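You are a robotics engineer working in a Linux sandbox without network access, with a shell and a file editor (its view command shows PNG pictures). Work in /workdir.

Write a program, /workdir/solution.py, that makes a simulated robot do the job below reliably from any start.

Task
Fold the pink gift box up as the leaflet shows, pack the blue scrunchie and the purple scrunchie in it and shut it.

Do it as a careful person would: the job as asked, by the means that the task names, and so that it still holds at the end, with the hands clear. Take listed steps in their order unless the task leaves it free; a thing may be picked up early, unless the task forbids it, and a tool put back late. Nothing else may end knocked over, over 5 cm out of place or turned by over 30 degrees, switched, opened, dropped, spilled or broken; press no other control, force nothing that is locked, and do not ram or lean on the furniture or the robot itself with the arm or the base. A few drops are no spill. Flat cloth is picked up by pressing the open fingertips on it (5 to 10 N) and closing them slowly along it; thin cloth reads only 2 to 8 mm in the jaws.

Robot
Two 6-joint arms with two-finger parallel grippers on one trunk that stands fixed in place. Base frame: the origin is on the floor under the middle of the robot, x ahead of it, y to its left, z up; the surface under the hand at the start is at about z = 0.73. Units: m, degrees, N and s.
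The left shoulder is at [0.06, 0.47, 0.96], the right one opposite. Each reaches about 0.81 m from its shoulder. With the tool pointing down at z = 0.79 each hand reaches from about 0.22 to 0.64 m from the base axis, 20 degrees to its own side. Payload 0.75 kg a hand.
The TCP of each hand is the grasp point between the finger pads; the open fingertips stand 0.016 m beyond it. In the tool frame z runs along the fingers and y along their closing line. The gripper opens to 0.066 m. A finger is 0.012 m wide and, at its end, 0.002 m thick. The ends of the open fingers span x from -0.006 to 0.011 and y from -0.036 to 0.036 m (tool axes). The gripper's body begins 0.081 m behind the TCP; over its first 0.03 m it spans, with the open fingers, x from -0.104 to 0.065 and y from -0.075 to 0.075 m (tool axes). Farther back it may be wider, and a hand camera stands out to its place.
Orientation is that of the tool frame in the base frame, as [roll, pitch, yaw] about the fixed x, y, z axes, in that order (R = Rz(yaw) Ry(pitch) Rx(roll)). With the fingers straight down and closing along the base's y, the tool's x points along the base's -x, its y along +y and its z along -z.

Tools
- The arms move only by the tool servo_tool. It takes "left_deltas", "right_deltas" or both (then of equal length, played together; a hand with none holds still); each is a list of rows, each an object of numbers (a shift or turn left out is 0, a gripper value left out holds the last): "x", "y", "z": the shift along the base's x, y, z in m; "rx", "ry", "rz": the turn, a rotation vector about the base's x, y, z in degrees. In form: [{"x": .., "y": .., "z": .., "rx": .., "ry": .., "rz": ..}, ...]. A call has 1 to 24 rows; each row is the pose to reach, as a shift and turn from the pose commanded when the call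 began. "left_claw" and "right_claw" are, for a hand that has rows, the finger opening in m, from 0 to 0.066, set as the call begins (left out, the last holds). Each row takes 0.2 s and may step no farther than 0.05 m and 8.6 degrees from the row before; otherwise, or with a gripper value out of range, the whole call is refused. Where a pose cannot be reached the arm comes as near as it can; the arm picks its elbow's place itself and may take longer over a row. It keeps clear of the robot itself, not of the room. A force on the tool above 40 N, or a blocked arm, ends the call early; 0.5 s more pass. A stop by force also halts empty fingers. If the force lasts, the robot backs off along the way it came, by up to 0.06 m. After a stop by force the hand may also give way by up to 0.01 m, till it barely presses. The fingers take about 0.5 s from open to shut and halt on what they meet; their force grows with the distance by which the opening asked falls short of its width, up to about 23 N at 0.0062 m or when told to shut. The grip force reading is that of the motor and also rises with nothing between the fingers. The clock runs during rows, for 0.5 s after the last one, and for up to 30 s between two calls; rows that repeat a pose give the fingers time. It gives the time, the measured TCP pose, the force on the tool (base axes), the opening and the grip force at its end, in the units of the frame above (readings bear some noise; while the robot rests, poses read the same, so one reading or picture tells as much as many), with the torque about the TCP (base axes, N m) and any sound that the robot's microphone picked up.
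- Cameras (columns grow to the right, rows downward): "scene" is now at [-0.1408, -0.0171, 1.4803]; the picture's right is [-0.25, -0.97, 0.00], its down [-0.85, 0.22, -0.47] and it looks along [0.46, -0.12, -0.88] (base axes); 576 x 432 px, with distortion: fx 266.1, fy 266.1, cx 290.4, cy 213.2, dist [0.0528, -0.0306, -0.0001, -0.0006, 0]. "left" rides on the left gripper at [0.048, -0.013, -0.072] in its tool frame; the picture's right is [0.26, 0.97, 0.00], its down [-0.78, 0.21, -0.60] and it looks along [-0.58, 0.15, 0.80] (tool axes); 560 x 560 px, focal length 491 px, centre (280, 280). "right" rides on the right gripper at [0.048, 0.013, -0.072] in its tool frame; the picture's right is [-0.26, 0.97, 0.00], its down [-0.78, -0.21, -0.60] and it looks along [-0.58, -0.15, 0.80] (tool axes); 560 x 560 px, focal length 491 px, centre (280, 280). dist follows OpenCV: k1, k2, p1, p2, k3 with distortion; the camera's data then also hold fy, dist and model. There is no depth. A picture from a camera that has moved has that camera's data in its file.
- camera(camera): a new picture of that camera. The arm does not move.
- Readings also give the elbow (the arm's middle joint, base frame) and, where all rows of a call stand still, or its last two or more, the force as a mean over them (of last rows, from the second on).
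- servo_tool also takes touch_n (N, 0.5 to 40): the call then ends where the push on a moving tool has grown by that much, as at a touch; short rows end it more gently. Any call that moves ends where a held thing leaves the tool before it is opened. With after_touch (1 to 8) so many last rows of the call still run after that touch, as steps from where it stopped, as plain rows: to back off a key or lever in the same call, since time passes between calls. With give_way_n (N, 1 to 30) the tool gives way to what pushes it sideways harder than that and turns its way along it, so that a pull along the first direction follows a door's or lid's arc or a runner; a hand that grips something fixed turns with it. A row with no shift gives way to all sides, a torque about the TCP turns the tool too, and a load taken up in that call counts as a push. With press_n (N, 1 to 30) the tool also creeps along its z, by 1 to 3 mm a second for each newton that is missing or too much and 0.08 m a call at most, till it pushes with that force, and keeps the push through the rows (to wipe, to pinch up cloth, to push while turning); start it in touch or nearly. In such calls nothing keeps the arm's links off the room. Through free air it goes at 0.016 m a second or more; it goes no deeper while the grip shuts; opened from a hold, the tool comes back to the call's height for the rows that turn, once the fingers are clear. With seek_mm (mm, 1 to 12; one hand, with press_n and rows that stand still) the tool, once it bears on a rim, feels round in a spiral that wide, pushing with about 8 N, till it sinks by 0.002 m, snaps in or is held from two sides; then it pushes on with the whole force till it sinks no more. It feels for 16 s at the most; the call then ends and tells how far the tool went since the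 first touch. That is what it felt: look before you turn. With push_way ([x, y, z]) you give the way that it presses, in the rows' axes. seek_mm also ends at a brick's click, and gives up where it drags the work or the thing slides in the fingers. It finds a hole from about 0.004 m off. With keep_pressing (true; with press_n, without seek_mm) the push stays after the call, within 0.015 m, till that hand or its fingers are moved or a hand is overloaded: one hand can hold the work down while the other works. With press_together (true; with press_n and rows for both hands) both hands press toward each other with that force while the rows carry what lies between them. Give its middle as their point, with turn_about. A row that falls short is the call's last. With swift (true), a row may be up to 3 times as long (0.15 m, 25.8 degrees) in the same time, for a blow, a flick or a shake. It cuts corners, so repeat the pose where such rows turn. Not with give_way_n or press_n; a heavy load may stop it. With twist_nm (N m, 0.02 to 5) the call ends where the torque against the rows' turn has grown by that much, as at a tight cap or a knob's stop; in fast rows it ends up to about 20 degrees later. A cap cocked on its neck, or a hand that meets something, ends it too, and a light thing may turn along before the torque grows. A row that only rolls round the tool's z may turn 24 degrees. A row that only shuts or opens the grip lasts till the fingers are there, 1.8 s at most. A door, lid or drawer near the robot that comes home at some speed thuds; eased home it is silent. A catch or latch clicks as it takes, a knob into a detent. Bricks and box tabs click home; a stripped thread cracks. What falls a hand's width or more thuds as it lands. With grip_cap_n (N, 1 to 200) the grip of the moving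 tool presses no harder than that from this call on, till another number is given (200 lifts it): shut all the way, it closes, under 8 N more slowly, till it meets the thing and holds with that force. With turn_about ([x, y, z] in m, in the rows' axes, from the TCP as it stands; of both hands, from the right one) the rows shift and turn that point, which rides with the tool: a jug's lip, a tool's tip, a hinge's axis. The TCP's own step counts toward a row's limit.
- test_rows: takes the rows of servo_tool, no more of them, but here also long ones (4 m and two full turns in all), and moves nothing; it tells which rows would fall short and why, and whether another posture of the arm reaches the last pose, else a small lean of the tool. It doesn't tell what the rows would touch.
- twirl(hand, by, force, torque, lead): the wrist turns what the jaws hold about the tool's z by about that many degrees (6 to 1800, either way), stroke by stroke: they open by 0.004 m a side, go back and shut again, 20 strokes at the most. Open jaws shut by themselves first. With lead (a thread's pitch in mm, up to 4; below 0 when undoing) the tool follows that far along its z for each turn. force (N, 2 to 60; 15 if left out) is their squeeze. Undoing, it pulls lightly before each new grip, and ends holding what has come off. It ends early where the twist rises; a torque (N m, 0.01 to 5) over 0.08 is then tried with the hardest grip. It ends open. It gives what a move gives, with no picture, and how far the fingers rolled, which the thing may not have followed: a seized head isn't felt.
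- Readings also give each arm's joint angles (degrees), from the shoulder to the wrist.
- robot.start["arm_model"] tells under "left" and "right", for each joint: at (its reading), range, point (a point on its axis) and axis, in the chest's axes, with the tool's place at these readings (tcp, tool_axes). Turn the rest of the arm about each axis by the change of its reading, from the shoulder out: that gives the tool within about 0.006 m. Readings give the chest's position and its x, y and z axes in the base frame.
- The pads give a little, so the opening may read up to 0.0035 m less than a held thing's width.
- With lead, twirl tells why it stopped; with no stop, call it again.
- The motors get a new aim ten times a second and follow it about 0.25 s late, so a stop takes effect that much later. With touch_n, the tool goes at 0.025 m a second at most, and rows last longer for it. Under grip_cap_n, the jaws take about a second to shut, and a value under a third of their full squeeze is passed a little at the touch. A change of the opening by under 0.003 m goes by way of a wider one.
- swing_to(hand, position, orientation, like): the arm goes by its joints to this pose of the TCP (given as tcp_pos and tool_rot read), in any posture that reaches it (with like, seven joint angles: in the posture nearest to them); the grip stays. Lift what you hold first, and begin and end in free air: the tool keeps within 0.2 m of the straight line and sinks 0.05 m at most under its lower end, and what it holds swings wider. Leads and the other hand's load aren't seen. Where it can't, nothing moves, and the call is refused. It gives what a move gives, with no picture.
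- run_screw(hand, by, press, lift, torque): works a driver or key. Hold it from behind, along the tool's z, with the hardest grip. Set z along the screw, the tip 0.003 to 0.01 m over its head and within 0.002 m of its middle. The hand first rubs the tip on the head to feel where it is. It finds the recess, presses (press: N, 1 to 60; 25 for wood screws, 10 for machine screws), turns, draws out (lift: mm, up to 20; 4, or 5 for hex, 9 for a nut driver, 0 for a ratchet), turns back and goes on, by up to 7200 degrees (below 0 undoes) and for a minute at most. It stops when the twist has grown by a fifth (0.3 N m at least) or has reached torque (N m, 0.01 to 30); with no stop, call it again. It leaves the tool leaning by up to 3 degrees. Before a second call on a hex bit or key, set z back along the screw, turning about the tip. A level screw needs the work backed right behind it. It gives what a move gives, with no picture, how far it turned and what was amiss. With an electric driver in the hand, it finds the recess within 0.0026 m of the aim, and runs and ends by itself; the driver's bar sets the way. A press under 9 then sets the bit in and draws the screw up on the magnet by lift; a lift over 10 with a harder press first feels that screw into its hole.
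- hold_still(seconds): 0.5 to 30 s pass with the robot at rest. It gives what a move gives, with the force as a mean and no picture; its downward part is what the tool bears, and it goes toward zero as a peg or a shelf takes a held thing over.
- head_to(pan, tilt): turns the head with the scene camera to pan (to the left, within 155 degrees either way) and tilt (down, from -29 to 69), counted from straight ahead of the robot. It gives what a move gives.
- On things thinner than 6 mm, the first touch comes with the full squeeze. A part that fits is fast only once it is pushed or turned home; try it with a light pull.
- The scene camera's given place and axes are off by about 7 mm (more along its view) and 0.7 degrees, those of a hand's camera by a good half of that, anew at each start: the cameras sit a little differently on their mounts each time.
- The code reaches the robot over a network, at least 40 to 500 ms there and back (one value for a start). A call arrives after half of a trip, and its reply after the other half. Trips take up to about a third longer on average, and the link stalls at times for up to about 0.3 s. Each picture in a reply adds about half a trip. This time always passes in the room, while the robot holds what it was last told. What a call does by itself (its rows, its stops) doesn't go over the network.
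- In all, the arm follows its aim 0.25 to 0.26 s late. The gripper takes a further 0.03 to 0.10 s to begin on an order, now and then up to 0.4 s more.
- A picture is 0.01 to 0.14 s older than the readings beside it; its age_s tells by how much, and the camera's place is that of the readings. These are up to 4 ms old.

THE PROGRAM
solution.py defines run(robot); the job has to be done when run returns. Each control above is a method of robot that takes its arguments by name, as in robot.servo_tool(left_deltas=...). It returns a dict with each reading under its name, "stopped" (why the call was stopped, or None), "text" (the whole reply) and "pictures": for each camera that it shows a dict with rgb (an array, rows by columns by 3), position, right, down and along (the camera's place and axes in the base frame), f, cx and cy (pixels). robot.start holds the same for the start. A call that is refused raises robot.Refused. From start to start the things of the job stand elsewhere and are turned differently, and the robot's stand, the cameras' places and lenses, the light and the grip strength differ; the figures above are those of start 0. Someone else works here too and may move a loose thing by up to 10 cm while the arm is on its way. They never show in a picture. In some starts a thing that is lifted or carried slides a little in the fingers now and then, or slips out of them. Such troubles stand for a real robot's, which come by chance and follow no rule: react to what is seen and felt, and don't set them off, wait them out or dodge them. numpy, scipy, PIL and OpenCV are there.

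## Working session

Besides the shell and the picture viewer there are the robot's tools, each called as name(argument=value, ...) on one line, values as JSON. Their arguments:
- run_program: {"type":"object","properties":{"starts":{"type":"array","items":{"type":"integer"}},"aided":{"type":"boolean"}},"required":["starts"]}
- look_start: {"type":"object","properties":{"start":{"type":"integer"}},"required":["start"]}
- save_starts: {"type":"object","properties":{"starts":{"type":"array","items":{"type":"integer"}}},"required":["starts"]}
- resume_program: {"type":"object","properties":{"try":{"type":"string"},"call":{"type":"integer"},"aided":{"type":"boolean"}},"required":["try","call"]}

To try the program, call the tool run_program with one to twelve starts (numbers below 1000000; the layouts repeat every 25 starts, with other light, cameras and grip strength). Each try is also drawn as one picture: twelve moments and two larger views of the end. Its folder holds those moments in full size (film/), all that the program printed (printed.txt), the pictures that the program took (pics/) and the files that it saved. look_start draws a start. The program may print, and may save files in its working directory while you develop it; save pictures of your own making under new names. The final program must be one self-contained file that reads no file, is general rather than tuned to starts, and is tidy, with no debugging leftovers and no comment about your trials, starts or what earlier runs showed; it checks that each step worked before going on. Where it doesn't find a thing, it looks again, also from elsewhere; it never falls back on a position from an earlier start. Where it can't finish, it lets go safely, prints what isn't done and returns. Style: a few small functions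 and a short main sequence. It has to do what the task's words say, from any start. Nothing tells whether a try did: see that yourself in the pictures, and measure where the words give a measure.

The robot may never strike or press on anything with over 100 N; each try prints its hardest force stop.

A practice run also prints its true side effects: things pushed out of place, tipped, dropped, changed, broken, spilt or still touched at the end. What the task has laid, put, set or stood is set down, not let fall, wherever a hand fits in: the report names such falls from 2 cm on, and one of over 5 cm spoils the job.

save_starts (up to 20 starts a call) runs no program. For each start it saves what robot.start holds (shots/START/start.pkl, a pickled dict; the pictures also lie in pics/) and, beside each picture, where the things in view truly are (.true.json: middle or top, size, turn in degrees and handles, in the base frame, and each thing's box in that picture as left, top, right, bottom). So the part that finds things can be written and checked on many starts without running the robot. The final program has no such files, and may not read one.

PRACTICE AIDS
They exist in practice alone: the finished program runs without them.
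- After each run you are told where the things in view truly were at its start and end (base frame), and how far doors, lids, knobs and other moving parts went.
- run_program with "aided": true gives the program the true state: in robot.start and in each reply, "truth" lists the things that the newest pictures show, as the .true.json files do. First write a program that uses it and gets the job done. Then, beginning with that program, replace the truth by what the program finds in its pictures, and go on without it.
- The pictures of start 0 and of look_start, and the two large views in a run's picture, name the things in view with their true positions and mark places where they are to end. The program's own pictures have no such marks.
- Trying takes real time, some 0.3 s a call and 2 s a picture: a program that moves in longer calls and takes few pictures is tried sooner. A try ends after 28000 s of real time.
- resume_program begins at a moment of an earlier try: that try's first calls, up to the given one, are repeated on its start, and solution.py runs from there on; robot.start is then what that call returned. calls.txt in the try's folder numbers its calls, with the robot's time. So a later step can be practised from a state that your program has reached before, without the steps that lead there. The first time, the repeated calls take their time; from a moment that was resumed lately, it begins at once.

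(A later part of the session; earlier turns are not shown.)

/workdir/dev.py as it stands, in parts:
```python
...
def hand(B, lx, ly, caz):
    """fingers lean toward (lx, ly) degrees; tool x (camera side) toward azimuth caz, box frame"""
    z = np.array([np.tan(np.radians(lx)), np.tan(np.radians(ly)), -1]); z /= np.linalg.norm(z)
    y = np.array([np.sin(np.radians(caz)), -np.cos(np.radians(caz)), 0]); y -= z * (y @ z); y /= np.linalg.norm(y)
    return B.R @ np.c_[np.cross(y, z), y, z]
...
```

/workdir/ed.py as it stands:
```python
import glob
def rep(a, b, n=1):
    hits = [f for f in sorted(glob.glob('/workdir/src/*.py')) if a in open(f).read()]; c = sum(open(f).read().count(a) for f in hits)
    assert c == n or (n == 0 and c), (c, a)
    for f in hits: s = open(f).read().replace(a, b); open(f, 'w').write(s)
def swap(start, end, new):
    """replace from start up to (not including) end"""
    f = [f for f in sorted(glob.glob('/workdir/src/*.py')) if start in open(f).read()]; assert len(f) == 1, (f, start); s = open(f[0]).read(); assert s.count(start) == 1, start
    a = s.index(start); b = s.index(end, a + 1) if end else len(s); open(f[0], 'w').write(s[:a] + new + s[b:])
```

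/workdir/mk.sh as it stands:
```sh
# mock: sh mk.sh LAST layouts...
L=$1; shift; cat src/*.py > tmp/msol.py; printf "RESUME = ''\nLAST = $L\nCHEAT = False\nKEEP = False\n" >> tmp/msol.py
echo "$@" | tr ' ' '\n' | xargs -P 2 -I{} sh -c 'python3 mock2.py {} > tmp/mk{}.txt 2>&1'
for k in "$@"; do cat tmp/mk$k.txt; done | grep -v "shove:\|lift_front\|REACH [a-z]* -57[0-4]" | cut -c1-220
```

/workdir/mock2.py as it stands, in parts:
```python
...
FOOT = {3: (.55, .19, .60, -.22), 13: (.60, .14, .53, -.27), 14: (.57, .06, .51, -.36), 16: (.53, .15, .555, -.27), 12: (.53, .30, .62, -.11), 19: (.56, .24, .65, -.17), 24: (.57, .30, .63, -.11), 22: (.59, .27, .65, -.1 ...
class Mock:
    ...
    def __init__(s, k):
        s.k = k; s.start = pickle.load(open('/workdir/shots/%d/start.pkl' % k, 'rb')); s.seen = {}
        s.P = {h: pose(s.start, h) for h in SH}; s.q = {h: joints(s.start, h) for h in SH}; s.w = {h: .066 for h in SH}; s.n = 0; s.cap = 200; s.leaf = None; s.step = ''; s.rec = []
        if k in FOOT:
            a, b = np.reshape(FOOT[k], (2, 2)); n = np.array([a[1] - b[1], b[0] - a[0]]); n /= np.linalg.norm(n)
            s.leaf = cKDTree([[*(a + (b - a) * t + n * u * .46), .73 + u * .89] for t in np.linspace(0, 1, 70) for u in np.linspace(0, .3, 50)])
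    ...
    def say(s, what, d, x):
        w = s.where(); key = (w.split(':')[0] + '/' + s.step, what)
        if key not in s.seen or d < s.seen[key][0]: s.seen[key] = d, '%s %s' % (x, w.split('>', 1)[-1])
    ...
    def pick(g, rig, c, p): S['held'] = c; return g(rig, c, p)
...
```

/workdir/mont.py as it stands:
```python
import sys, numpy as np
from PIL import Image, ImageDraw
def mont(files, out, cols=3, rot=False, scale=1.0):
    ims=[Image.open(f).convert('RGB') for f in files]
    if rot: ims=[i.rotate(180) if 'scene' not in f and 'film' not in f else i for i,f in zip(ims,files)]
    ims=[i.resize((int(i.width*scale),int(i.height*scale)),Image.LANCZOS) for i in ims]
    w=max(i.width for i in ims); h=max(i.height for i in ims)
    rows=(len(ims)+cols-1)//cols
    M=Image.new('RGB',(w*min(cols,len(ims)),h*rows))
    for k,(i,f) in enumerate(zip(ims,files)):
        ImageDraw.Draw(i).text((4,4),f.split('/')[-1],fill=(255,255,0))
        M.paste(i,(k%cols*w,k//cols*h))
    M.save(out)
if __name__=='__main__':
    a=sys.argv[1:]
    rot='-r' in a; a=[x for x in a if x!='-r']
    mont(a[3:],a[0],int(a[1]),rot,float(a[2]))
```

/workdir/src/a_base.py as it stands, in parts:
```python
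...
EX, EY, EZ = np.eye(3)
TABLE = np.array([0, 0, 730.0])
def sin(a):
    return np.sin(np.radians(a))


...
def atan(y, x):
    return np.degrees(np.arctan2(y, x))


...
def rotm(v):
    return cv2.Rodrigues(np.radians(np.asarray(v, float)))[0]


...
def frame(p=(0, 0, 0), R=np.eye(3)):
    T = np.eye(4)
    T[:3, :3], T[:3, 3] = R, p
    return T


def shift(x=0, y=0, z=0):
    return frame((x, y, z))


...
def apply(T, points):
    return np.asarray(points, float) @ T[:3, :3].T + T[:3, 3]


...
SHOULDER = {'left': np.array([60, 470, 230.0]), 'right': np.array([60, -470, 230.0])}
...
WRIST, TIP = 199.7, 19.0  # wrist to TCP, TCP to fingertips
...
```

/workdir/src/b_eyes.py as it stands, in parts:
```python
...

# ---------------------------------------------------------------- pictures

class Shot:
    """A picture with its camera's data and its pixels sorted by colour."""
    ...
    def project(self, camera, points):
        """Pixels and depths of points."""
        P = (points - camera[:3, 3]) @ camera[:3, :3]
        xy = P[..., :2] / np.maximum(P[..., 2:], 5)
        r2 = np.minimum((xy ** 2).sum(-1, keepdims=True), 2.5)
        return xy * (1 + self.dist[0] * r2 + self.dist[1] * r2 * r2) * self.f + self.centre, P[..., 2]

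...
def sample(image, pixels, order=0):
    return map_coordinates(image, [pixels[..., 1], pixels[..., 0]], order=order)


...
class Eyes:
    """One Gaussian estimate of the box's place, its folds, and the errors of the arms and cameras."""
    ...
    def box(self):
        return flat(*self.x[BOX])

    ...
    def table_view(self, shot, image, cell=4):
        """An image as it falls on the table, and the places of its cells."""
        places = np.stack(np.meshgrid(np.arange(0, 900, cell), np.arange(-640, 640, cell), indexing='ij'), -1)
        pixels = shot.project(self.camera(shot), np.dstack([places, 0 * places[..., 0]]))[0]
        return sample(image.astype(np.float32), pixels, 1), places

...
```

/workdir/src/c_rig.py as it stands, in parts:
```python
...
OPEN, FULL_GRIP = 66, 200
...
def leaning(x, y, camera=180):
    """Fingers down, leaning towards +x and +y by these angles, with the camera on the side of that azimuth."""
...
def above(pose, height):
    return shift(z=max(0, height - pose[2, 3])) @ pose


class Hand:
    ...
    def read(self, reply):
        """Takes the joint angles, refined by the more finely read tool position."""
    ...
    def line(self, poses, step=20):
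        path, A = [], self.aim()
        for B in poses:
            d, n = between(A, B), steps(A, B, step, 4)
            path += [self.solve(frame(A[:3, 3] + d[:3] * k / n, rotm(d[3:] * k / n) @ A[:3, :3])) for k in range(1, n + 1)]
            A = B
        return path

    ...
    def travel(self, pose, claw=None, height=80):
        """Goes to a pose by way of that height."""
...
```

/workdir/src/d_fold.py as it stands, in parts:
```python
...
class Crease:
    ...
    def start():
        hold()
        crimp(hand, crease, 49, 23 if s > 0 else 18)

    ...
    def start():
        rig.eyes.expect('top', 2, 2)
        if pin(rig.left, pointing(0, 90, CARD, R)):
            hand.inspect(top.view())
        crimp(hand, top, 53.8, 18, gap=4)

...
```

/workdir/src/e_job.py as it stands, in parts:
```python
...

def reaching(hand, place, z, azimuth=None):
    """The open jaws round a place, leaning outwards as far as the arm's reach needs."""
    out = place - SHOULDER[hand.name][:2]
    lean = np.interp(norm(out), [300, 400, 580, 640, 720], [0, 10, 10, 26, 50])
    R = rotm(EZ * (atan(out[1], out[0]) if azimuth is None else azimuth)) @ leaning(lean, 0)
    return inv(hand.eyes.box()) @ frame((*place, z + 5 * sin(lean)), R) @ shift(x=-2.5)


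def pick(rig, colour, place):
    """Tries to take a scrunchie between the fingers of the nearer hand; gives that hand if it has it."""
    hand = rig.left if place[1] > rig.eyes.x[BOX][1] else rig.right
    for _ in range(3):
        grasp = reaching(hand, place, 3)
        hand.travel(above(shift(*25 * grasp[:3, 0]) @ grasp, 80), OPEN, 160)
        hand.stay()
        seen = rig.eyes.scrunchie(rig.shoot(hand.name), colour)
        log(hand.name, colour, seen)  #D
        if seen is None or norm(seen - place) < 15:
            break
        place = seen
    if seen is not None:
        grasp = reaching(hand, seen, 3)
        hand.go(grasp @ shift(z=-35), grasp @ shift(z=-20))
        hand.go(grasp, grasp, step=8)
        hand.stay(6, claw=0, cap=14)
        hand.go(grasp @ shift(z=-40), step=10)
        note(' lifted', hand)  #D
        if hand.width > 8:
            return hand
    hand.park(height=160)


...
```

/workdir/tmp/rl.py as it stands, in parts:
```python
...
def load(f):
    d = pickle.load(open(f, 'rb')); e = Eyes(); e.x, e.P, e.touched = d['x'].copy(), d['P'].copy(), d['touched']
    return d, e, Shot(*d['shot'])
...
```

View /workdir/runs/052_start46/film.png

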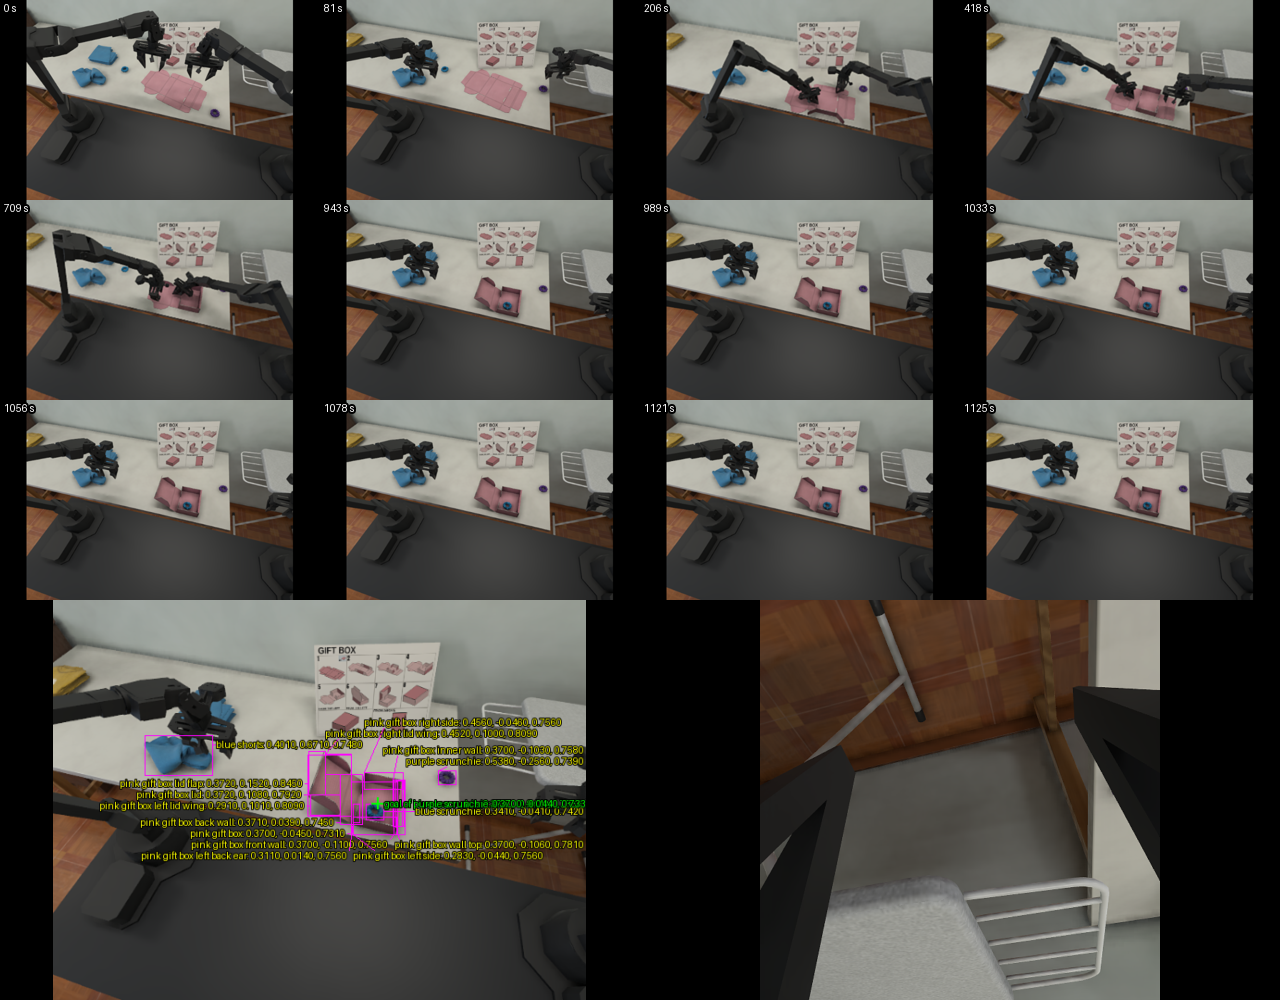

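```bash
cd /workdir; python3 mont.py tmp/m.png 2 1 runs/052_start46/pics/595_right.png runs/052_start46/pics/037_right.png runs/052_start44/film/01_79s.png runs/052_start44/pics/069_scene.png; cat runs/052_start46/pics/595_right.json | tr -d ' \n' | cut -c1-500
```

```text
{"position":[0.4554,-0.282,0.8901],"right":[-0.1585,0.986,0.0521],"down":[0.7077,0.0766,0.7023],"along":[0.6885,0.1483,-0.7099],"f":491.2,"cx":280.0,"cy":280.0,"age_s":0.082}
```

View /workdir/tmp/m.png

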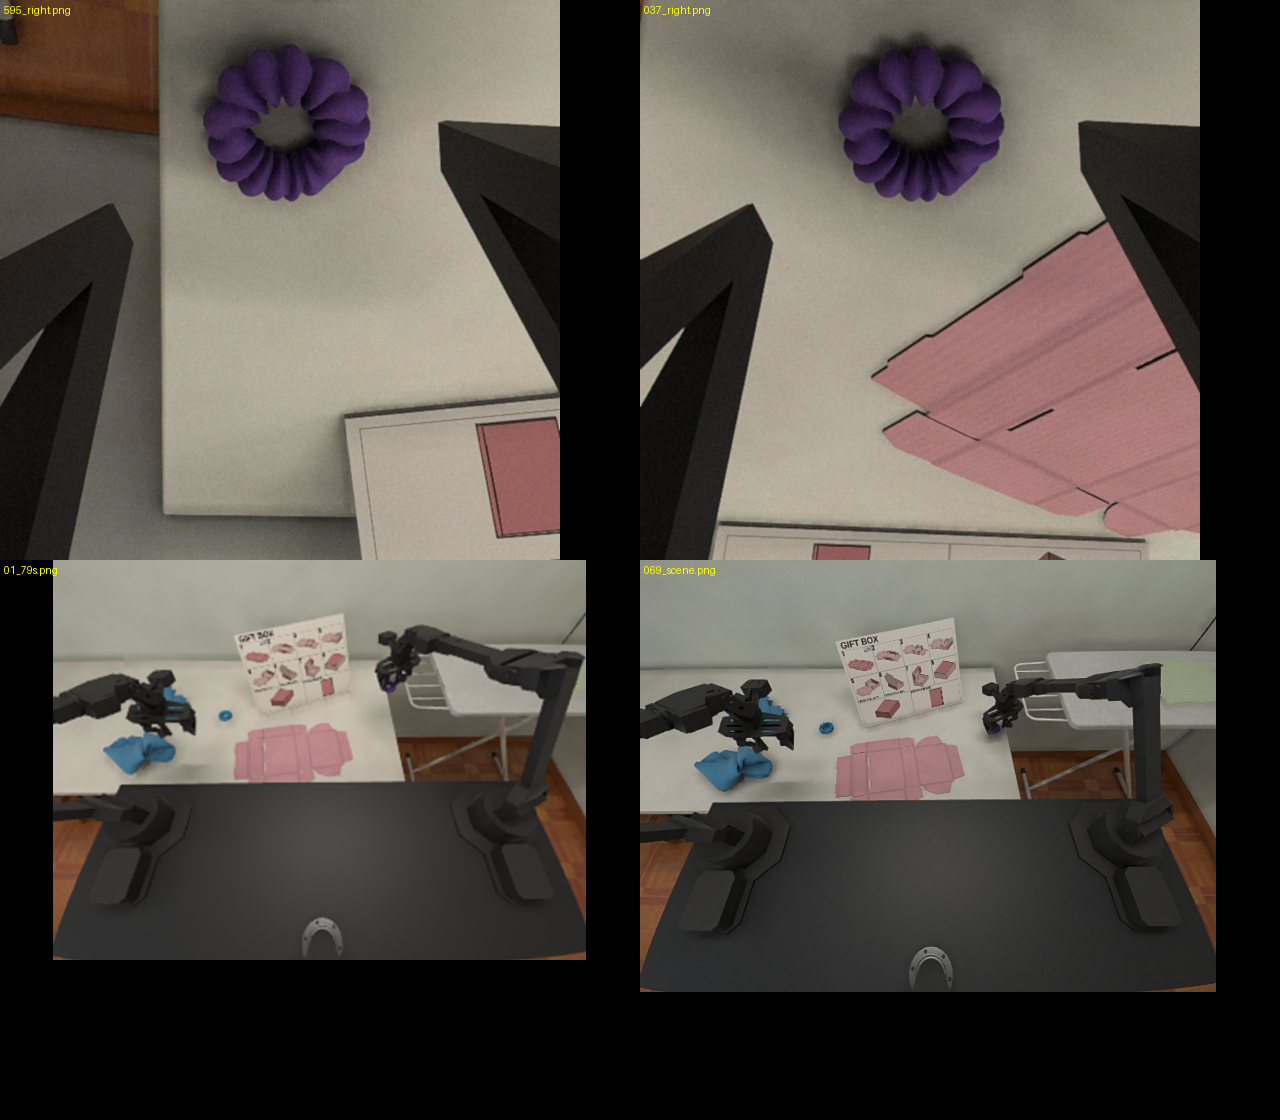

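```bash
cd /workdir; cat > tmp/tri.py <<'E'
import sys,json,pickle; sys.path.insert(0,'.')
import numpy as np
src=''.join(open('src/'+f).read() for f in ('a_base.py','b_eyes.py','c_rig.py')); exec(src)
np.set_printoptions(precision=0,suppress=True)
j=json.load(open('runs/052_start46/pics/030_scene.json'))
def rays(j,px):
    seen=xy=(np.array(px,float)-[j['cx'],j['cy']])/j['f']; d=j.get('dist',[0,0])
    for _ in range(5):
        r2=(xy**2).sum(); xy=seen/(1+d[0]*r2+d[1]*r2*r2)
    return np.array(j['position'])*1e3-TABLE, np.array([j[k] for k in('right','down','along')]).T@np.r_[xy,1]
T=frame((290,-400,200),leaning(10,0))@shift(z=-TIP)
h=dict(position=(apply(T,(48,13,-72))+TABLE)/1e3,right=T[:3,:3]@[-.26,.97,0],down=T[:3,:3]@[-.78,-.21,-.6],along=T[:3,:3]@[-.58,-.15,.8],f=491,cx=280,cy=280)
for a,b in (((477,173),(345*1.4,282*1.4)),((464,115),(340*1.4,374*1.4))):
    (p,u),(q,v)=rays(j,a),rays(h,b); t=np.linalg.lstsq(np.c_[u,-v],q-p,rcond=None)[0]; print(p+u*t[0],q+v*t[1])
for px in ((440,281),(436,113)):
    p,u=rays(j,px); print('table corner',p-u*p[2]/u[2])
E
python3 tmp/tri.py
```

```text
[ 496. -335.  150.] [ 493. -332.  145.]
[ 750. -324.  137.] [ 751. -326.  139.]
table corner [ 237. -295.    0.]
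table corner [ 934. -297.    0.]
```

```bash
cd /workdir; cat mock2.py; cat > tmp/edges.py <<'E'
import sys,json,pickle; sys.path.insert(0,'.')
import numpy as np
src=''.join(open('src/'+f).read() for f in ('a_base.py','b_eyes.py','c_rig.py')); exec(src)
tiles=[]
for k in range(25):
    st=pickle.load(open('shots/%d/start.pkl'%k,'rb')); pic=st['pictures']['scene']
    sh=Shot('scene',pic,np.eye(3),None,(0.02,-0.08)); e=Eyes()
    im=np.dstack([e.table_view(sh,pic['rgb'][...,c])[0] for c in range(3)]).astype(np.uint8)[::-1,::-1][:200].copy()
    im=im[:, 100:]
    for y in range(-600,300,100): cv2.line(im,((636-y)//4-100,0),((636-y)//4-100,200),(255,255,0) if y else (255,0,0),1)
    for x in range(100,900,100): cv2.line(im,(0,(896-x)//4),(6,(896-x)//4),(255,255,0),1)
    cv2.putText(im,str(k),(8,16),0,.5,(255,0,0),2); tiles.append(im)
cv2.imwrite('tmp/m.png',np.vstack([np.hstack(tiles[i:i+5]) for i in range(0,25,5)])[...,::-1])
E
python3 tmp/edges.py
```

```text
import sys, pickle, json, os, numpy as np, traceback
K = {}; exec(open('kin.py').read(), K); exec(open('body.py').read(), K)
from kin import *
from rect0 import truth
from scipy.spatial import cKDTree
FOOT = {3: (.55, .19, .60, -.22), 13: (.60, .14, .53, -.27), 14: (.57, .06, .51, -.36), 16: (.53, .15, .555, -.27), 12: (.53, .30, .62, -.11), 19: (.56, .24, .65, -.17), 24: (.57, .30, .63, -.11), 22: (.59, .27, .65, -.14), 7: (.60, .12, .61, -.3), 6: (.59, .14, .59, -.28), 17: (.62, .36, .60, -.06), 4: (.59, .19, .60, -.22), 10: (.63, .15, .56, -.26), 18: (.62, .1, .60, -.3), 8: (.63, .05, .61, -.37), 21: (.64, .25, .73, -.16), 0: (.72, .15, .66, -.26), 1: (.66, .15, .61, -.26), 11: (.6, .12, .66, -.3), 20: (.63, .33, .65, -.08)}
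class Mock:
    class Refused(Exception): pass
    def __init__(s, k):
        s.k = k; s.start = pickle.load(open('/workdir/shots/%d/start.pkl' % k, 'rb')); s.seen = {}
        s.P = {h: pose(s.start, h) for h in SH}; s.q = {h: joints(s.start, h) for h in SH}; s.w = {h: .066 for h in SH}; s.n = 0; s.cap = 200; s.leaf = None; s.step = ''; s.rec = []
        if k in FOOT:
            a, b = np.reshape(FOOT[k], (2, 2)); n = np.array([a[1] - b[1], b[0] - a[0]]); n /= np.linalg.norm(n)
            s.leaf = cKDTree([[*(a + (b - a) * t + n * u * .46), .73 + u * .89] for t in np.linspace(0, 1, 70) for u in np.linspace(0, .3, 50)])
    def reply(s):
        s.n += 1; r = dict(stopped=None, text='', pictures={})
        if s.n > 1500: raise SystemExit('too many calls')
        for h in SH:
            q = s.true(h); p, R = fk(h, q)
            r.update({h + '_tcp_pos': p.tolist(), h + '_tool_rot': Rot.from_matrix(R).as_euler('xyz', degrees=True).tolist(), h + '_contact_force': [0, 0, 0], h + '_width': .055 if s.cap < 100 and s.w[h] < .055 else max(s.w[h], .002), h + '_joint angles': np.insert(np.degrees(q * MIR[h]), 2, 0).tolist()})
        return r
    def true(s, h):
        if not hasattr(s, 'rig'): return s.q[h]
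        a = [a for a in s.rig.hands if a.real == h][0]; g = np.radians(a.goal * (1 if a.name == h else MIR['left']))
        return g
    def check(s, qs, moving):
        w = min(K['clear'](qs, s.w), (99, ''))
        for h in moving:
            d = np.degrees(qs[h])
            if abs(d[4]) < 17 or d[4] > 122 or abs(d[5]) > 170 or abs(d[3]) > 170 or d[1] > 67 or d[2] < 25 or d[2] > 165: s.say('joints ' + h, 0, d.round())
            wd = np.linalg.norm(NS['chain']('right', d)[3, :3, 3] - NS['SHOULDER']['right'])
            if wd > 572: s.say('REACH ' + h, -wd, '')
            C = K['cloud'](h, qs[h], s.w[h])
            if s.leaf: 
                d = s.leaf.query(np.vstack(list(C.values())), distance_upper_bound=.03)[0].min() * 1e3
                if d < 20: s.say('leaflet ' + h, d, '')
            if hasattr(s, 'rig') and s.step != '0':
                e = s.rig.eyes; B = cKDTree(NS['placed'](e.panels())[::3] @ s.rig.mirror / 1e3 + [0, 0, .73]); wh = s.where()
                for k, v in C.items():
                    if k == 'finger' and (s.touchy or v[:, 2].min() < .76): continue
                    d = B.query(v, distance_upper_bound=.02)[0].min() * 1e3
                    if d < (5 if k == 'finger' else 9): s.say('box ' + h + ' ' + k, d, '')
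        if w[0] < 15: s.say(w[1], w[0], '')
    def say(s, what, d, x):
        w = s.where(); key = (w.split(':')[0] + '/' + s.step, what)
        if key not in s.seen or d < s.seen[key][0]: s.seen[key] = d, '%s %s' % (x, w.split('>', 1)[-1])
    def servo_tool(s, **k):
        hs = [h for h in SH if h + '_deltas' in k]; P0 = dict(s.P); s.cap = k.get('grip_cap_n', s.cap); n = len(k[hs[0] + '_deltas'])
        for h in hs: assert 0 <= k[h + '_claw'] <= .066; s.w[h] = k[h + '_claw']
        for i in range(n):
            for h in hs:
                r = k[h + '_deltas'][i]; p0, R0 = P0[h]; pp, Rp = s.P[h]
                p = p0 + [r[c] for c in 'xyz']; R = Rot.from_rotvec([r[c] for c in ('rx', 'ry', 'rz')], degrees=True).as_matrix() @ R0
                if np.linalg.norm(p - pp) > .05 or Rot.from_matrix(R @ Rp.T).magnitude() > np.radians(8.6): s.say('ROW TOO LONG', 0, '')
                s.q[h] = ik(h, p, R, s.q[h]); s.P[h] = p, R
        return s.reply()
    def where(s): return '>'.join('%s:%d' % (f.name, f.lineno) for f in traceback.extract_stack() if f.filename.endswith('solution.py') and f.name not in ('play', 'send', 'run', 'bend', 'fold_sides', 'fold_ears', 'fold_wings', '<lambda>', 'repeat', 'fold_panel', '<listcomp>', 'go', 'stay'))
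    def swing_to(s, hand, position, orientation, like=None):
        s.P[hand] = np.array(position), Rot.from_euler('xyz', orientation, degrees=True).as_matrix(); s.q[hand] = ik(hand, *s.P[hand]); return s.reply()
    def hold_still(s, seconds): return s.reply()
    def head_to(s, pan, tilt): return s.reply()
    def camera(s, camera): s.n += 1; return dict(stopped=None, text='', pictures={camera: s.start['pictures'][camera]})
CLEAR = '-n' not in sys.argv
code = compile(open('tmp/msol.py').read(), 'solution.py', 'exec')
for k in [int(a) for a in sys.argv[1:] if a[0] != '-'] or [0]:
    os.chdir('/workdir'); T = truth(k); d = 'tmp/mock%d' % k; os.makedirs(d, exist_ok=True); os.chdir(d); open('log.txt', 'w'); NS = {}; exec(code, NS); m = Mock(k); E = NS['Eyes']
    S = {c: np.array(T[c + ' scrunchie']['centre'][:2]) * 1e3 for c in ('blue', 'purple')}
    def see(e, shot, doubted=()):
        e.last = 0, 0, 0
        if e.fold('flap') == 70: e.expect('flap', 76)
        return True
    def fingers(e, shots): e.last = np.zeros((2, 1)); return True
    see0 = E.see; search0 = E.search; E.search = lambda e, *a: search0(e, *a) if m.step == '0' else True; E.agreement0 = E.agreement; E.agreement = lambda e, sh, x: (100, 0) if m.step == '10' else e.agreement0(sh, x)
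    E.see = see; E.see_fingers = fingers; E.scrunchie = lambda e, shot, c: S[c] * [1, m.rig.mirror[1, 1]]
    def wrap(name, f): g = NS[name]; NS[name] = lambda *a: f(g, *a)
    def pick(g, rig, c, p): S['held'] = c; return g(rig, c, p)
    def ridge(g, rig, f): g(rig, f); rig.clicked |= len(f) > 2
    def set_down(g, hand, p): S[S['held']] = (hand.eyes.box() @ p)[:2, 3] * [1, m.rig.mirror[1, 1]]; return g(hand, p)
    wrap('press_ridge', ridge); wrap('pick', pick); wrap('set_down', set_down)
    rows0 = NS['Rig'].rows
    def rows(rig, paths):
        real = lambda a, q: np.radians(q * (1 if a.name == a.real else MIR['left'])); n = max(map(len, paths.values())); m.touchy = sys._getframe(2).f_code.co_name != 'travel'
        for a in rig.hands: m.w[a.real] = a.claw / 1e3
        for i in range(n):
            if i % 2 == 0 or i == n - 1:
                qs = {a.real: real(a, paths[a][min(i, len(paths[a]) - 1)] if a in paths else a.goal) for a in rig.hands}
                if m.step: m.rec.append((m.step, m.where(), [a.real for a in paths], qs, dict(m.w), rig.eyes.x.copy()))
                if CLEAR: m.check(qs, [a.real for a in paths])
        return rows0(rig, paths)
    NS['Rig'].rows = rows
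    def mark(rig, k, name): m.step = str(k); m.rig = rig; return k > NS['LAST']
    NS['mark'] = mark; U = NS['Unfinished']; U.__init__ = NS['Blocked'].__init__ = lambda s, *t: print('   raised', t, m.where())
    try: NS['run'](m)
    except Exception: traceback.print_exc()
    pickle.dump(m.rec, open('rec.pkl', 'wb')); print('layout', k, m.n, 'calls', [l.strip().replace('array', '') for l in open('log.txt') if l.startswith('clear') and 'None' not in l or l.startswith(('edge', 'first', 'drag'))])
    for (w, what), (d, x) in m.seen.items(): print('  ', w, '|', what, '%.0f' % d, x)
```

View /workdir/tmp/m.png

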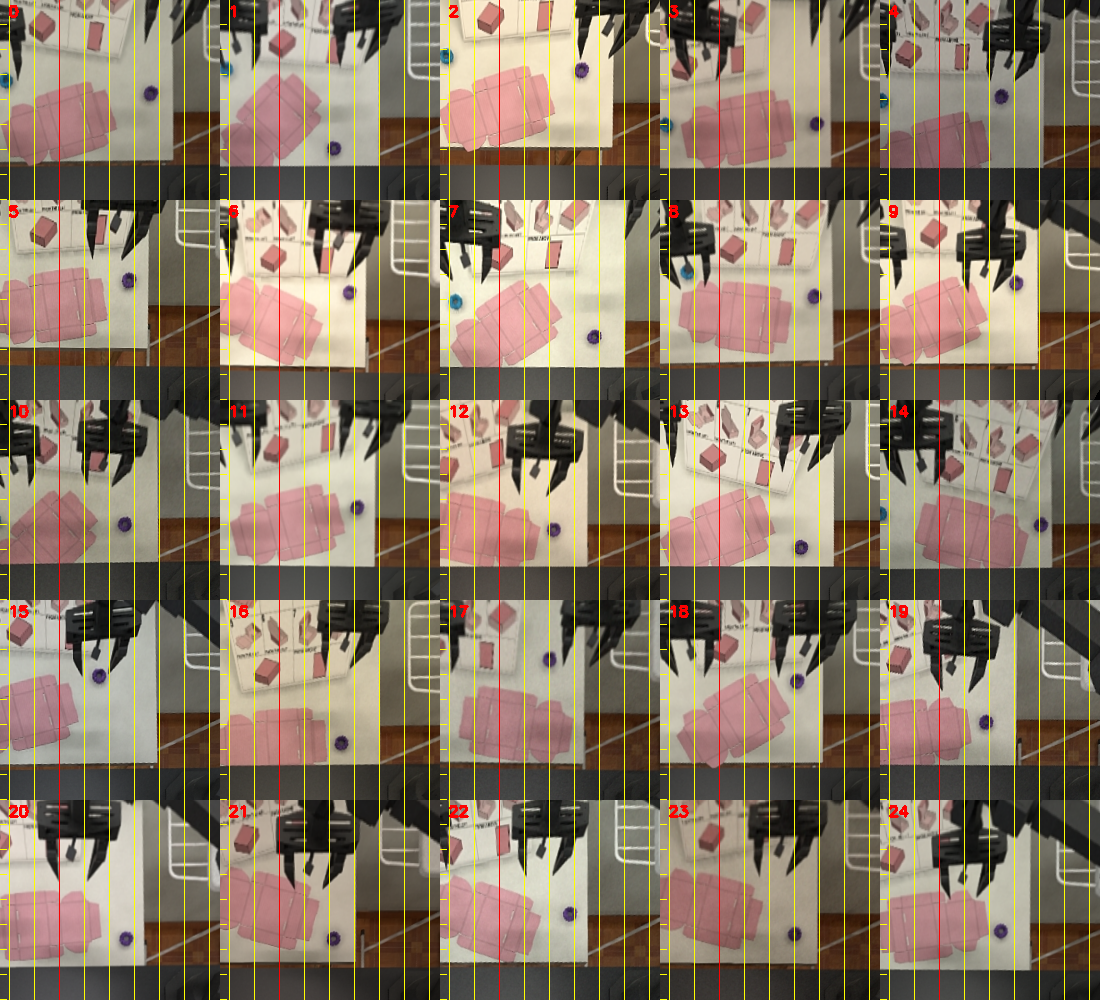

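```bash
cd /workdir; cat body.py; cp -r src tmp/src_052; cat > tmp/e1.py <<'E'
s=open('mock2.py').read()
s=s.replace("class Mock:","""END = dict(enumerate([456,404,452,448,416,356,348,504,452,396,396,384,352,460,452,392,404,344,412,308,344,304,352,392,360]))
ROW = {4: 97, 19: 97, 12: 93, 16: 90, 20: 108, 11: 82, 24: 80, 6: 75, 10: 75, 22: 62, 5: 45, 2: 45, 21: 65, 17: 70, 9: 65, 1: 70, 0: 60, 23: 60}
class Mock:""")
s=s.replace("        if k in FOOT:\n","""        cx = s.start['pictures']['scene']['position'][0]; x0 = cx + (.896 - .004 * ROW.get(k, 95) - cx) * .8; y0 = -END[k] / 1e3 - .033
        s.rack = cKDTree([[x0 + x - .03 * (y > .11), y0 - y, .877 - z] for x in np.arange(0, .3, .008) for y in np.arange(0, .35, .008) for z in (0, .015)])
        if k in FOOT:
""",1)
s=s.replace("            if s.leaf: \n","""            if h == 'right':
                d, i = s.rack.query(np.vstack(list(C.values())), distance_upper_bound=.04); 
                if d.min() < .03: s.say('RACK', d.min() * 1e3, np.concatenate([[k] * len(v) for k, v in C.items()])[d.argmin()])
            if s.leaf: 
""")
open('mock2.py','w').write(s)
E
python3 tmp/e1.py; time sh mk.sh 10 19 21 6 20 2>&1 | grep "layout\|RACK\|raised\|Error\|leaflet"
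```

```text
from scipy.spatial import cKDTree
def _box(x0,x1,y0,y1,z0,z1,st=7):
    g=np.array(np.meshgrid(*[np.linspace(a,b,int(abs(b-a)/st)+2) for a,b in((x0,x1),(y0,y1),(z0,z1))],indexing='ij')); m=np.ones(g.shape[1:],bool); m[1:-1,1:-1,1:-1]=False
    return g[:,m].T
PARTS={'rail':_box(-22,22,-75,75,-95,-130),'cube':_box(30,65,-22,22,-85,-110),'block':_box(-104,-55,-23,23,-100,-146),'stalk':_box(-60,-20,-15,15,-125,-160),'motor':_box(-25,25,-30,30,-130,-230)}
def fingers(w):
    P=[]
    for z in np.arange(0,96,4.):
        x0=-2.5-min(z,75)*.13; x1=7.5+min(z,64)*.43; t=2+z*.2
        for s in(-1,1): P+=[(x,s*(w/2+y),-z) for x in np.linspace(x0,x1,5) for y in(0,t)]
    return np.array(P)
def cloud(h,q,w):
    p,R,J,e,wr=fk(h,q,True); p=p+R[:,2]*.019
    C={k:p+v@R.T/1e3 for k,v in PARTS.items()}; C['finger']=p+fingers(w*1e3)@R.T/1e3
    d=(e-wr)/np.linalg.norm(e-wr); u=np.cross(d,[0,0,1]); u/=np.linalg.norm(u); v=np.cross(d,u)
    C['fore']=np.array([wr+d*t+.03*(u*np.cos(a)+v*np.sin(a)) for t in np.arange(-.02,.3,.012) for a in np.arange(0,6.28,.4)])
    return C
def clear(q,w):
    C={h:cloud(h,q[h],w[h]) for h in q}; out=[]
    names=list(C['left']); T=cKDTree(np.vstack(list(C['left'].values()))); lab=np.concatenate([[k]*len(v) for k,v in C['left'].items()])
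    for k,v in C['right'].items():
        d,i=T.query(v,distance_upper_bound=.03); j=d.argmin()
        if np.isfinite(d[j]): out.append((d[j]*1e3,'R %s - L %s'%(k,lab[i[j]])))
    for h in C:
        for k,v in C[h].items():
            if k!='finger': out.append(((v[:,2].min()-.733)*1e3,h+' '+k+' table'))
            out.append((np.hypot(np.maximum(v[:,0]-.175,0),np.maximum(v[:,2]-.835,0)).min()*1e3,h+' '+k+' plate'))
    return min(out)
layout 19 566 calls ['edge 240.0', "clear purple {'place': ([393., 177.]), 'spot': ([516, 260])}", 'first 1 -1 [64, 91, 2, 309]', 'drag right 1 9', 'drag right -1 9', 'drag right -1 9', 'drag right -1 9']
   clear_table/1 | RACK 2 rail clear_away:1494>shift_aside:1492>set_down:1451>park:670>travel:644>rise:640
   fold_back/8 | RACK 1 fore fold:1299>raise_back:1281
   pack/9 | RACK 1 rail put_in:1514>pick:1437
   shut_lid/10 | RACK 1 stalk close:1391>fold_lid_over:1322
layout 21 573 calls ['edge 248.0', "clear purple {'place': ([ 334., -208.]), 'spot': ([ 528, -252])}", 'first -1 1 [21, 9, 102, 192]', 'drag right -1 9', 'drag right -1 9', 'drag right -1 9', 'drag right -1 9', 'drag rig
   clear_table/1 | RACK 3 rail clear_away:1494>shift_aside:1492>set_down:1447
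   fold_inner_wall/4 | RACK 16 block finish:1081>travel:650
   fold_front/5 | RACK 22 rail fold:1188>raise_front:1117
   pack/9 | RACK 2 rail put_in:1514>pick:1434
layout 6 555 calls ['edge 236.0', 'first -1 1 [7, 0, 0, 164]', 'drag right -1 9', 'drag right -1 9', 'drag right -1 9', 'drag right -1 9', 'drag right -1 9']
   pack/9 | RACK 15 rail put_in:1514>pick:1434
   pack/9 | leaflet right 16  put_in:1514>pick:1435
layout 20 566 calls ['edge 232.0', "clear purple {'place': ([333., 274.]), 'spot': ([456, 292])}", 'first 1 -1 [9, 49, 2, 253]', 'drag right 1 9', 'drag right -1 9', 'drag right -1 9', 'drag right -1 9']
   clear_table/1 | RACK 2 rail clear_away:1494>shift_aside:1492>set_down:1447
   fold_back/8 | RACK 1 motor fold:1299>raise_back:1281
   pack/9 | RACK 2 rail put_in:1514>pick:1434
   shut_lid/10 | RACK 2 motor close:1391>fold_lid_over:1322
real	1m49.639s
user	3m34.835s
sys	0m1.634s
```

```bash
cd /workdir; cat > tmp/edges2.py <<'E'
import sys,json,pickle; sys.path.insert(0,'.')
import numpy as np
src=''.join(open('src/'+f).read() for f in ('a_base.py','b_eyes.py','c_rig.py')); exec(src)
tiles=[]
for k in (12,14,17,19,20,24,21,6,11,22):
    st=pickle.load(open('shots/%d/start.pkl'%k,'rb')); pic=st['pictures']['scene']
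    sh=Shot('scene',pic,np.eye(3),None,(0.02,-0.08))
    X,Y=np.meshgrid(np.arange(700,250,-1.5),np.arange(-250,-600,-1.5),indexing='ij'); px=sh.project(sh.pose,np.dstack([X,Y,0*X+145]))[0]
    im=np.dstack([sample(pic['rgb'][...,c].astype(float),px,1) for c in range(3)]).astype(np.uint8).copy()
    for y in (-300,-400,-500): cv2.line(im,(int((-250-y)/1.5),0),(int((-250-y)/1.5),300),(255,255,0),1)
    for x in (300,400,500,600): cv2.line(im,(0,int((700-x)/1.5)),(300,int((700-x)/1.5)),(255,0,0),1)
    cv2.putText(im,str(k),(8,16),0,.5,(255,0,0),2); tiles.append(im)
cv2.imwrite('tmp/m.png',np.vstack([np.hstack(tiles[i:i+5]) for i in range(0,10,5)])[...,::-1])
E
python3 tmp/edges2.py
```

```text
(no output)
```

View /workdir/tmp/m.png

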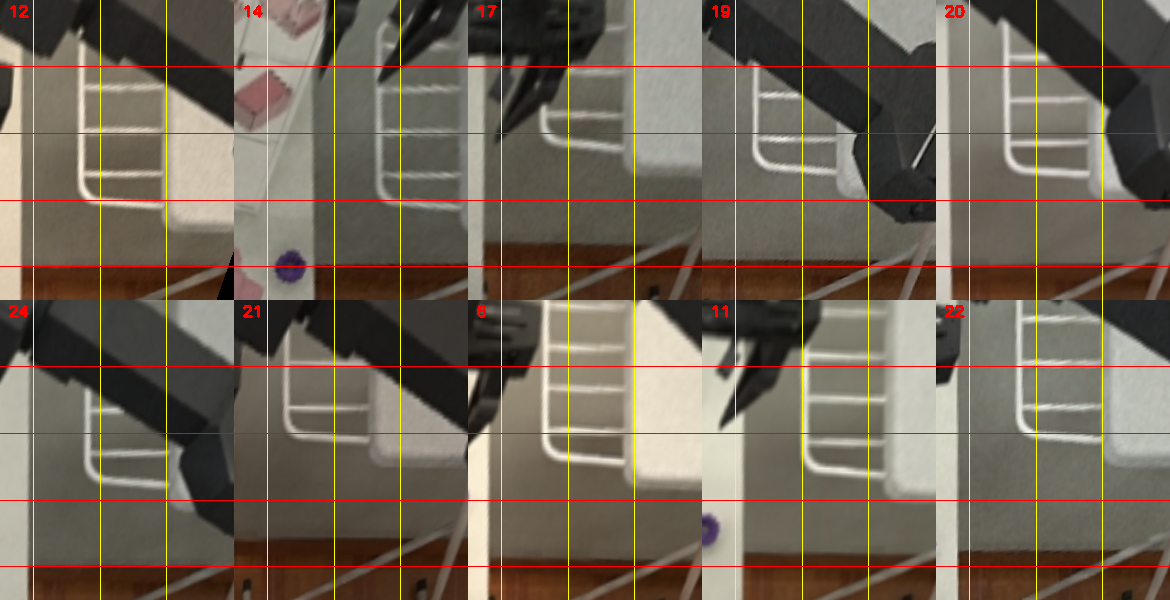

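```bash
cd /workdir; cat > tmp/e1.py <<'E'
from ed import *
s=open('mock2.py').read()
a=s.index("ROW = "); b=s.index("class Mock")
s=s[:a]+"ROW = {12: 397, 14: 397, 17: 480, 19: 448, 20: 445, 24: 430, 21: 495, 6: 460, 11: 445, 22: 495, 5: 545, 2: 545, 9: 480, 0: 500, 23: 500, 1: 470}\n"+s[b:]
a=s.index("        cx = s.start"); b=s.index("        s.rack")
s=s[:a]+"        x0 = ROW.get(k, 395) / 1e3; y0 = -END[k] / 1e3 - .015\n"+s[b:]
s=s.replace("x0 + x - .03 * (y > .11)","x0 + x - .04 * (y > .12)")
open('mock2.py','w').write(s)
swap("def reaching(", "def pick(", '''def reaching(hand, place, z, azimuth=None):
    """The open jaws round a place. Farther out they lean, which keeps the gripper's body over the table's middle."""
    shoulder = SHOULDER[hand.name][:2]
    out = place - shoulder
    lean = np.interp(norm(out), [300, 360, 440, 640, 720], [0, 8, 28, 28, 50])
    if azimuth is None:
        azimuth = np.interp(norm(out), [330, 400, 550, 630], [0, 1, 1, 0])
        azimuth = azimuth * 20 * np.sign(shoulder[1]) + (1 - azimuth) * atan(out[1], out[0])
    else:
        lean = 10
    R = rotm(EZ * azimuth) @ leaning(lean, 0)
    return inv(hand.eyes.box()) @ frame((*place, z + 5 * sin(lean)), R) @ shift(x=-2.5)


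''')
rep("hand.travel(above(shift(*25 * grasp[:3, 0]) @ grasp, 80), OPEN, 160)", "hand.travel(grasp @ shift(20, 0, -85), OPEN, 160)")
E
PYTHONPATH=. python3 tmp/e1.py; time sh mk.sh 10 19 21 6 20 12 17 2>&1 | grep "layout\|RACK\|raised\|Error\|leaflet\|pack\|clear"
```

```text
layout 19 566 calls ['edge 240.0', "clear purple {'place': ([393., 177.]), 'spot': ([516, 260])}", 'first 1 -1 [64, 91, 2, 309]', 'drag right 1 9', 'drag right -1 9', 'drag right -1 9', 'drag right -1 9']
   clear_table/1 | RACK 3 rail clear_away:1500>shift_aside:1498>set_down:1457>park:670>travel:644>rise:640
   fold_back/8 | RACK 1 block fold:1299>raise_back:1281
   pack/9 | RACK 5 rail put_in:1520>pick:1440
   pack/9 | box right rail 5  put_in:1520>pick:1440
   shut_lid/10 | RACK 1 block close:1391>fold_lid_over:1322
layout 21 573 calls ['edge 248.0', "clear purple {'place': ([ 334., -208.]), 'spot': ([ 528, -252])}", 'first -1 1 [21, 9, 102, 192]', 'drag right -1 9', 'drag right -1 9', 'drag right -1 9', 'drag right -1 9', 'drag rig
   clear_table/1 | RACK 15 rail clear_away:1500>shift_aside:1498>set_down:1453
   fold_inner_wall/4 | RACK 2 block finish:1081>travel:650
   fold_front/5 | RACK 18 rail fold:1188>raise_front:1117
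   pack/9 | joints left 0 [ -7.  31. 113.  48.  17. -71.] put_in:1520>pick:1440
   pack/9 | RACK 26 rail put_in:1520>pick:1440
layout 6 555 calls ['edge 236.0', 'first -1 1 [7, 0, 0, 164]', 'drag right -1 9', 'drag right -1 9', 'drag right -1 9', 'drag right -1 9', 'drag right -1 9']
   pack/9 | RACK 26 rail put_in:1520>pick:1443
layout 20 566 calls ['edge 232.0', "clear purple {'place': ([333., 274.]), 'spot': ([456, 292])}", 'first 1 -1 [9, 49, 2, 253]', 'drag right 1 9', 'drag right -1 9', 'drag right -1 9', 'drag right -1 9']
   clear_table/1 | RACK 28 block clear_away:1500>shift_aside:1498>set_down:1453
   fold_back/8 | RACK 9 block fold:1299>raise_back:1284
   pack/9 | RACK 28 block put_in:1520>pick:1441
   shut_lid/10 | RACK 14 block close:1391>fold_lid_over:1322
layout 12 577 calls ['edge 232.0', "clear purple {'place': ([368., 211.]), 'spot': ([372, 296])}", 'first -1 -1 [6, 44, 16, 143]', 'drag right -1 9', 'drag right -1 9', 'drag right -1 9', 'drag right -1 9', 'drag right -
   clear_table/1 | RACK 2 rail clear_away:1500>shift_aside:1498>set_down:1453
   fold_back/8 | RACK 6 rail fold:1299>raise_back:1281
   pack/9 | RACK 5 rail put_in:1520>pick:1441
   shut_lid/10 | RACK 10 rail close:1391>fold_lid_over:1322
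layout 17 577 calls ['edge 248.0', "clear blue {'place': ([ 441., -270.]), 'spot': ([ 404, -284])}", 'first -1 -1 [-2, 0, 121, 14]', 'drag right -1 9', 'drag right -1 9', 'drag right -1 9', 'drag right -1 9', 'drag right
   fold_back/8 | RACK 13 block raised:1293>inspect:675>travel:644>rise:640
   shut_lid/10 | RACK 17 block close:1391>fold_lid_over:1322
real	3m20.482s
user	6m30.416s
sys	0m3.826s
```

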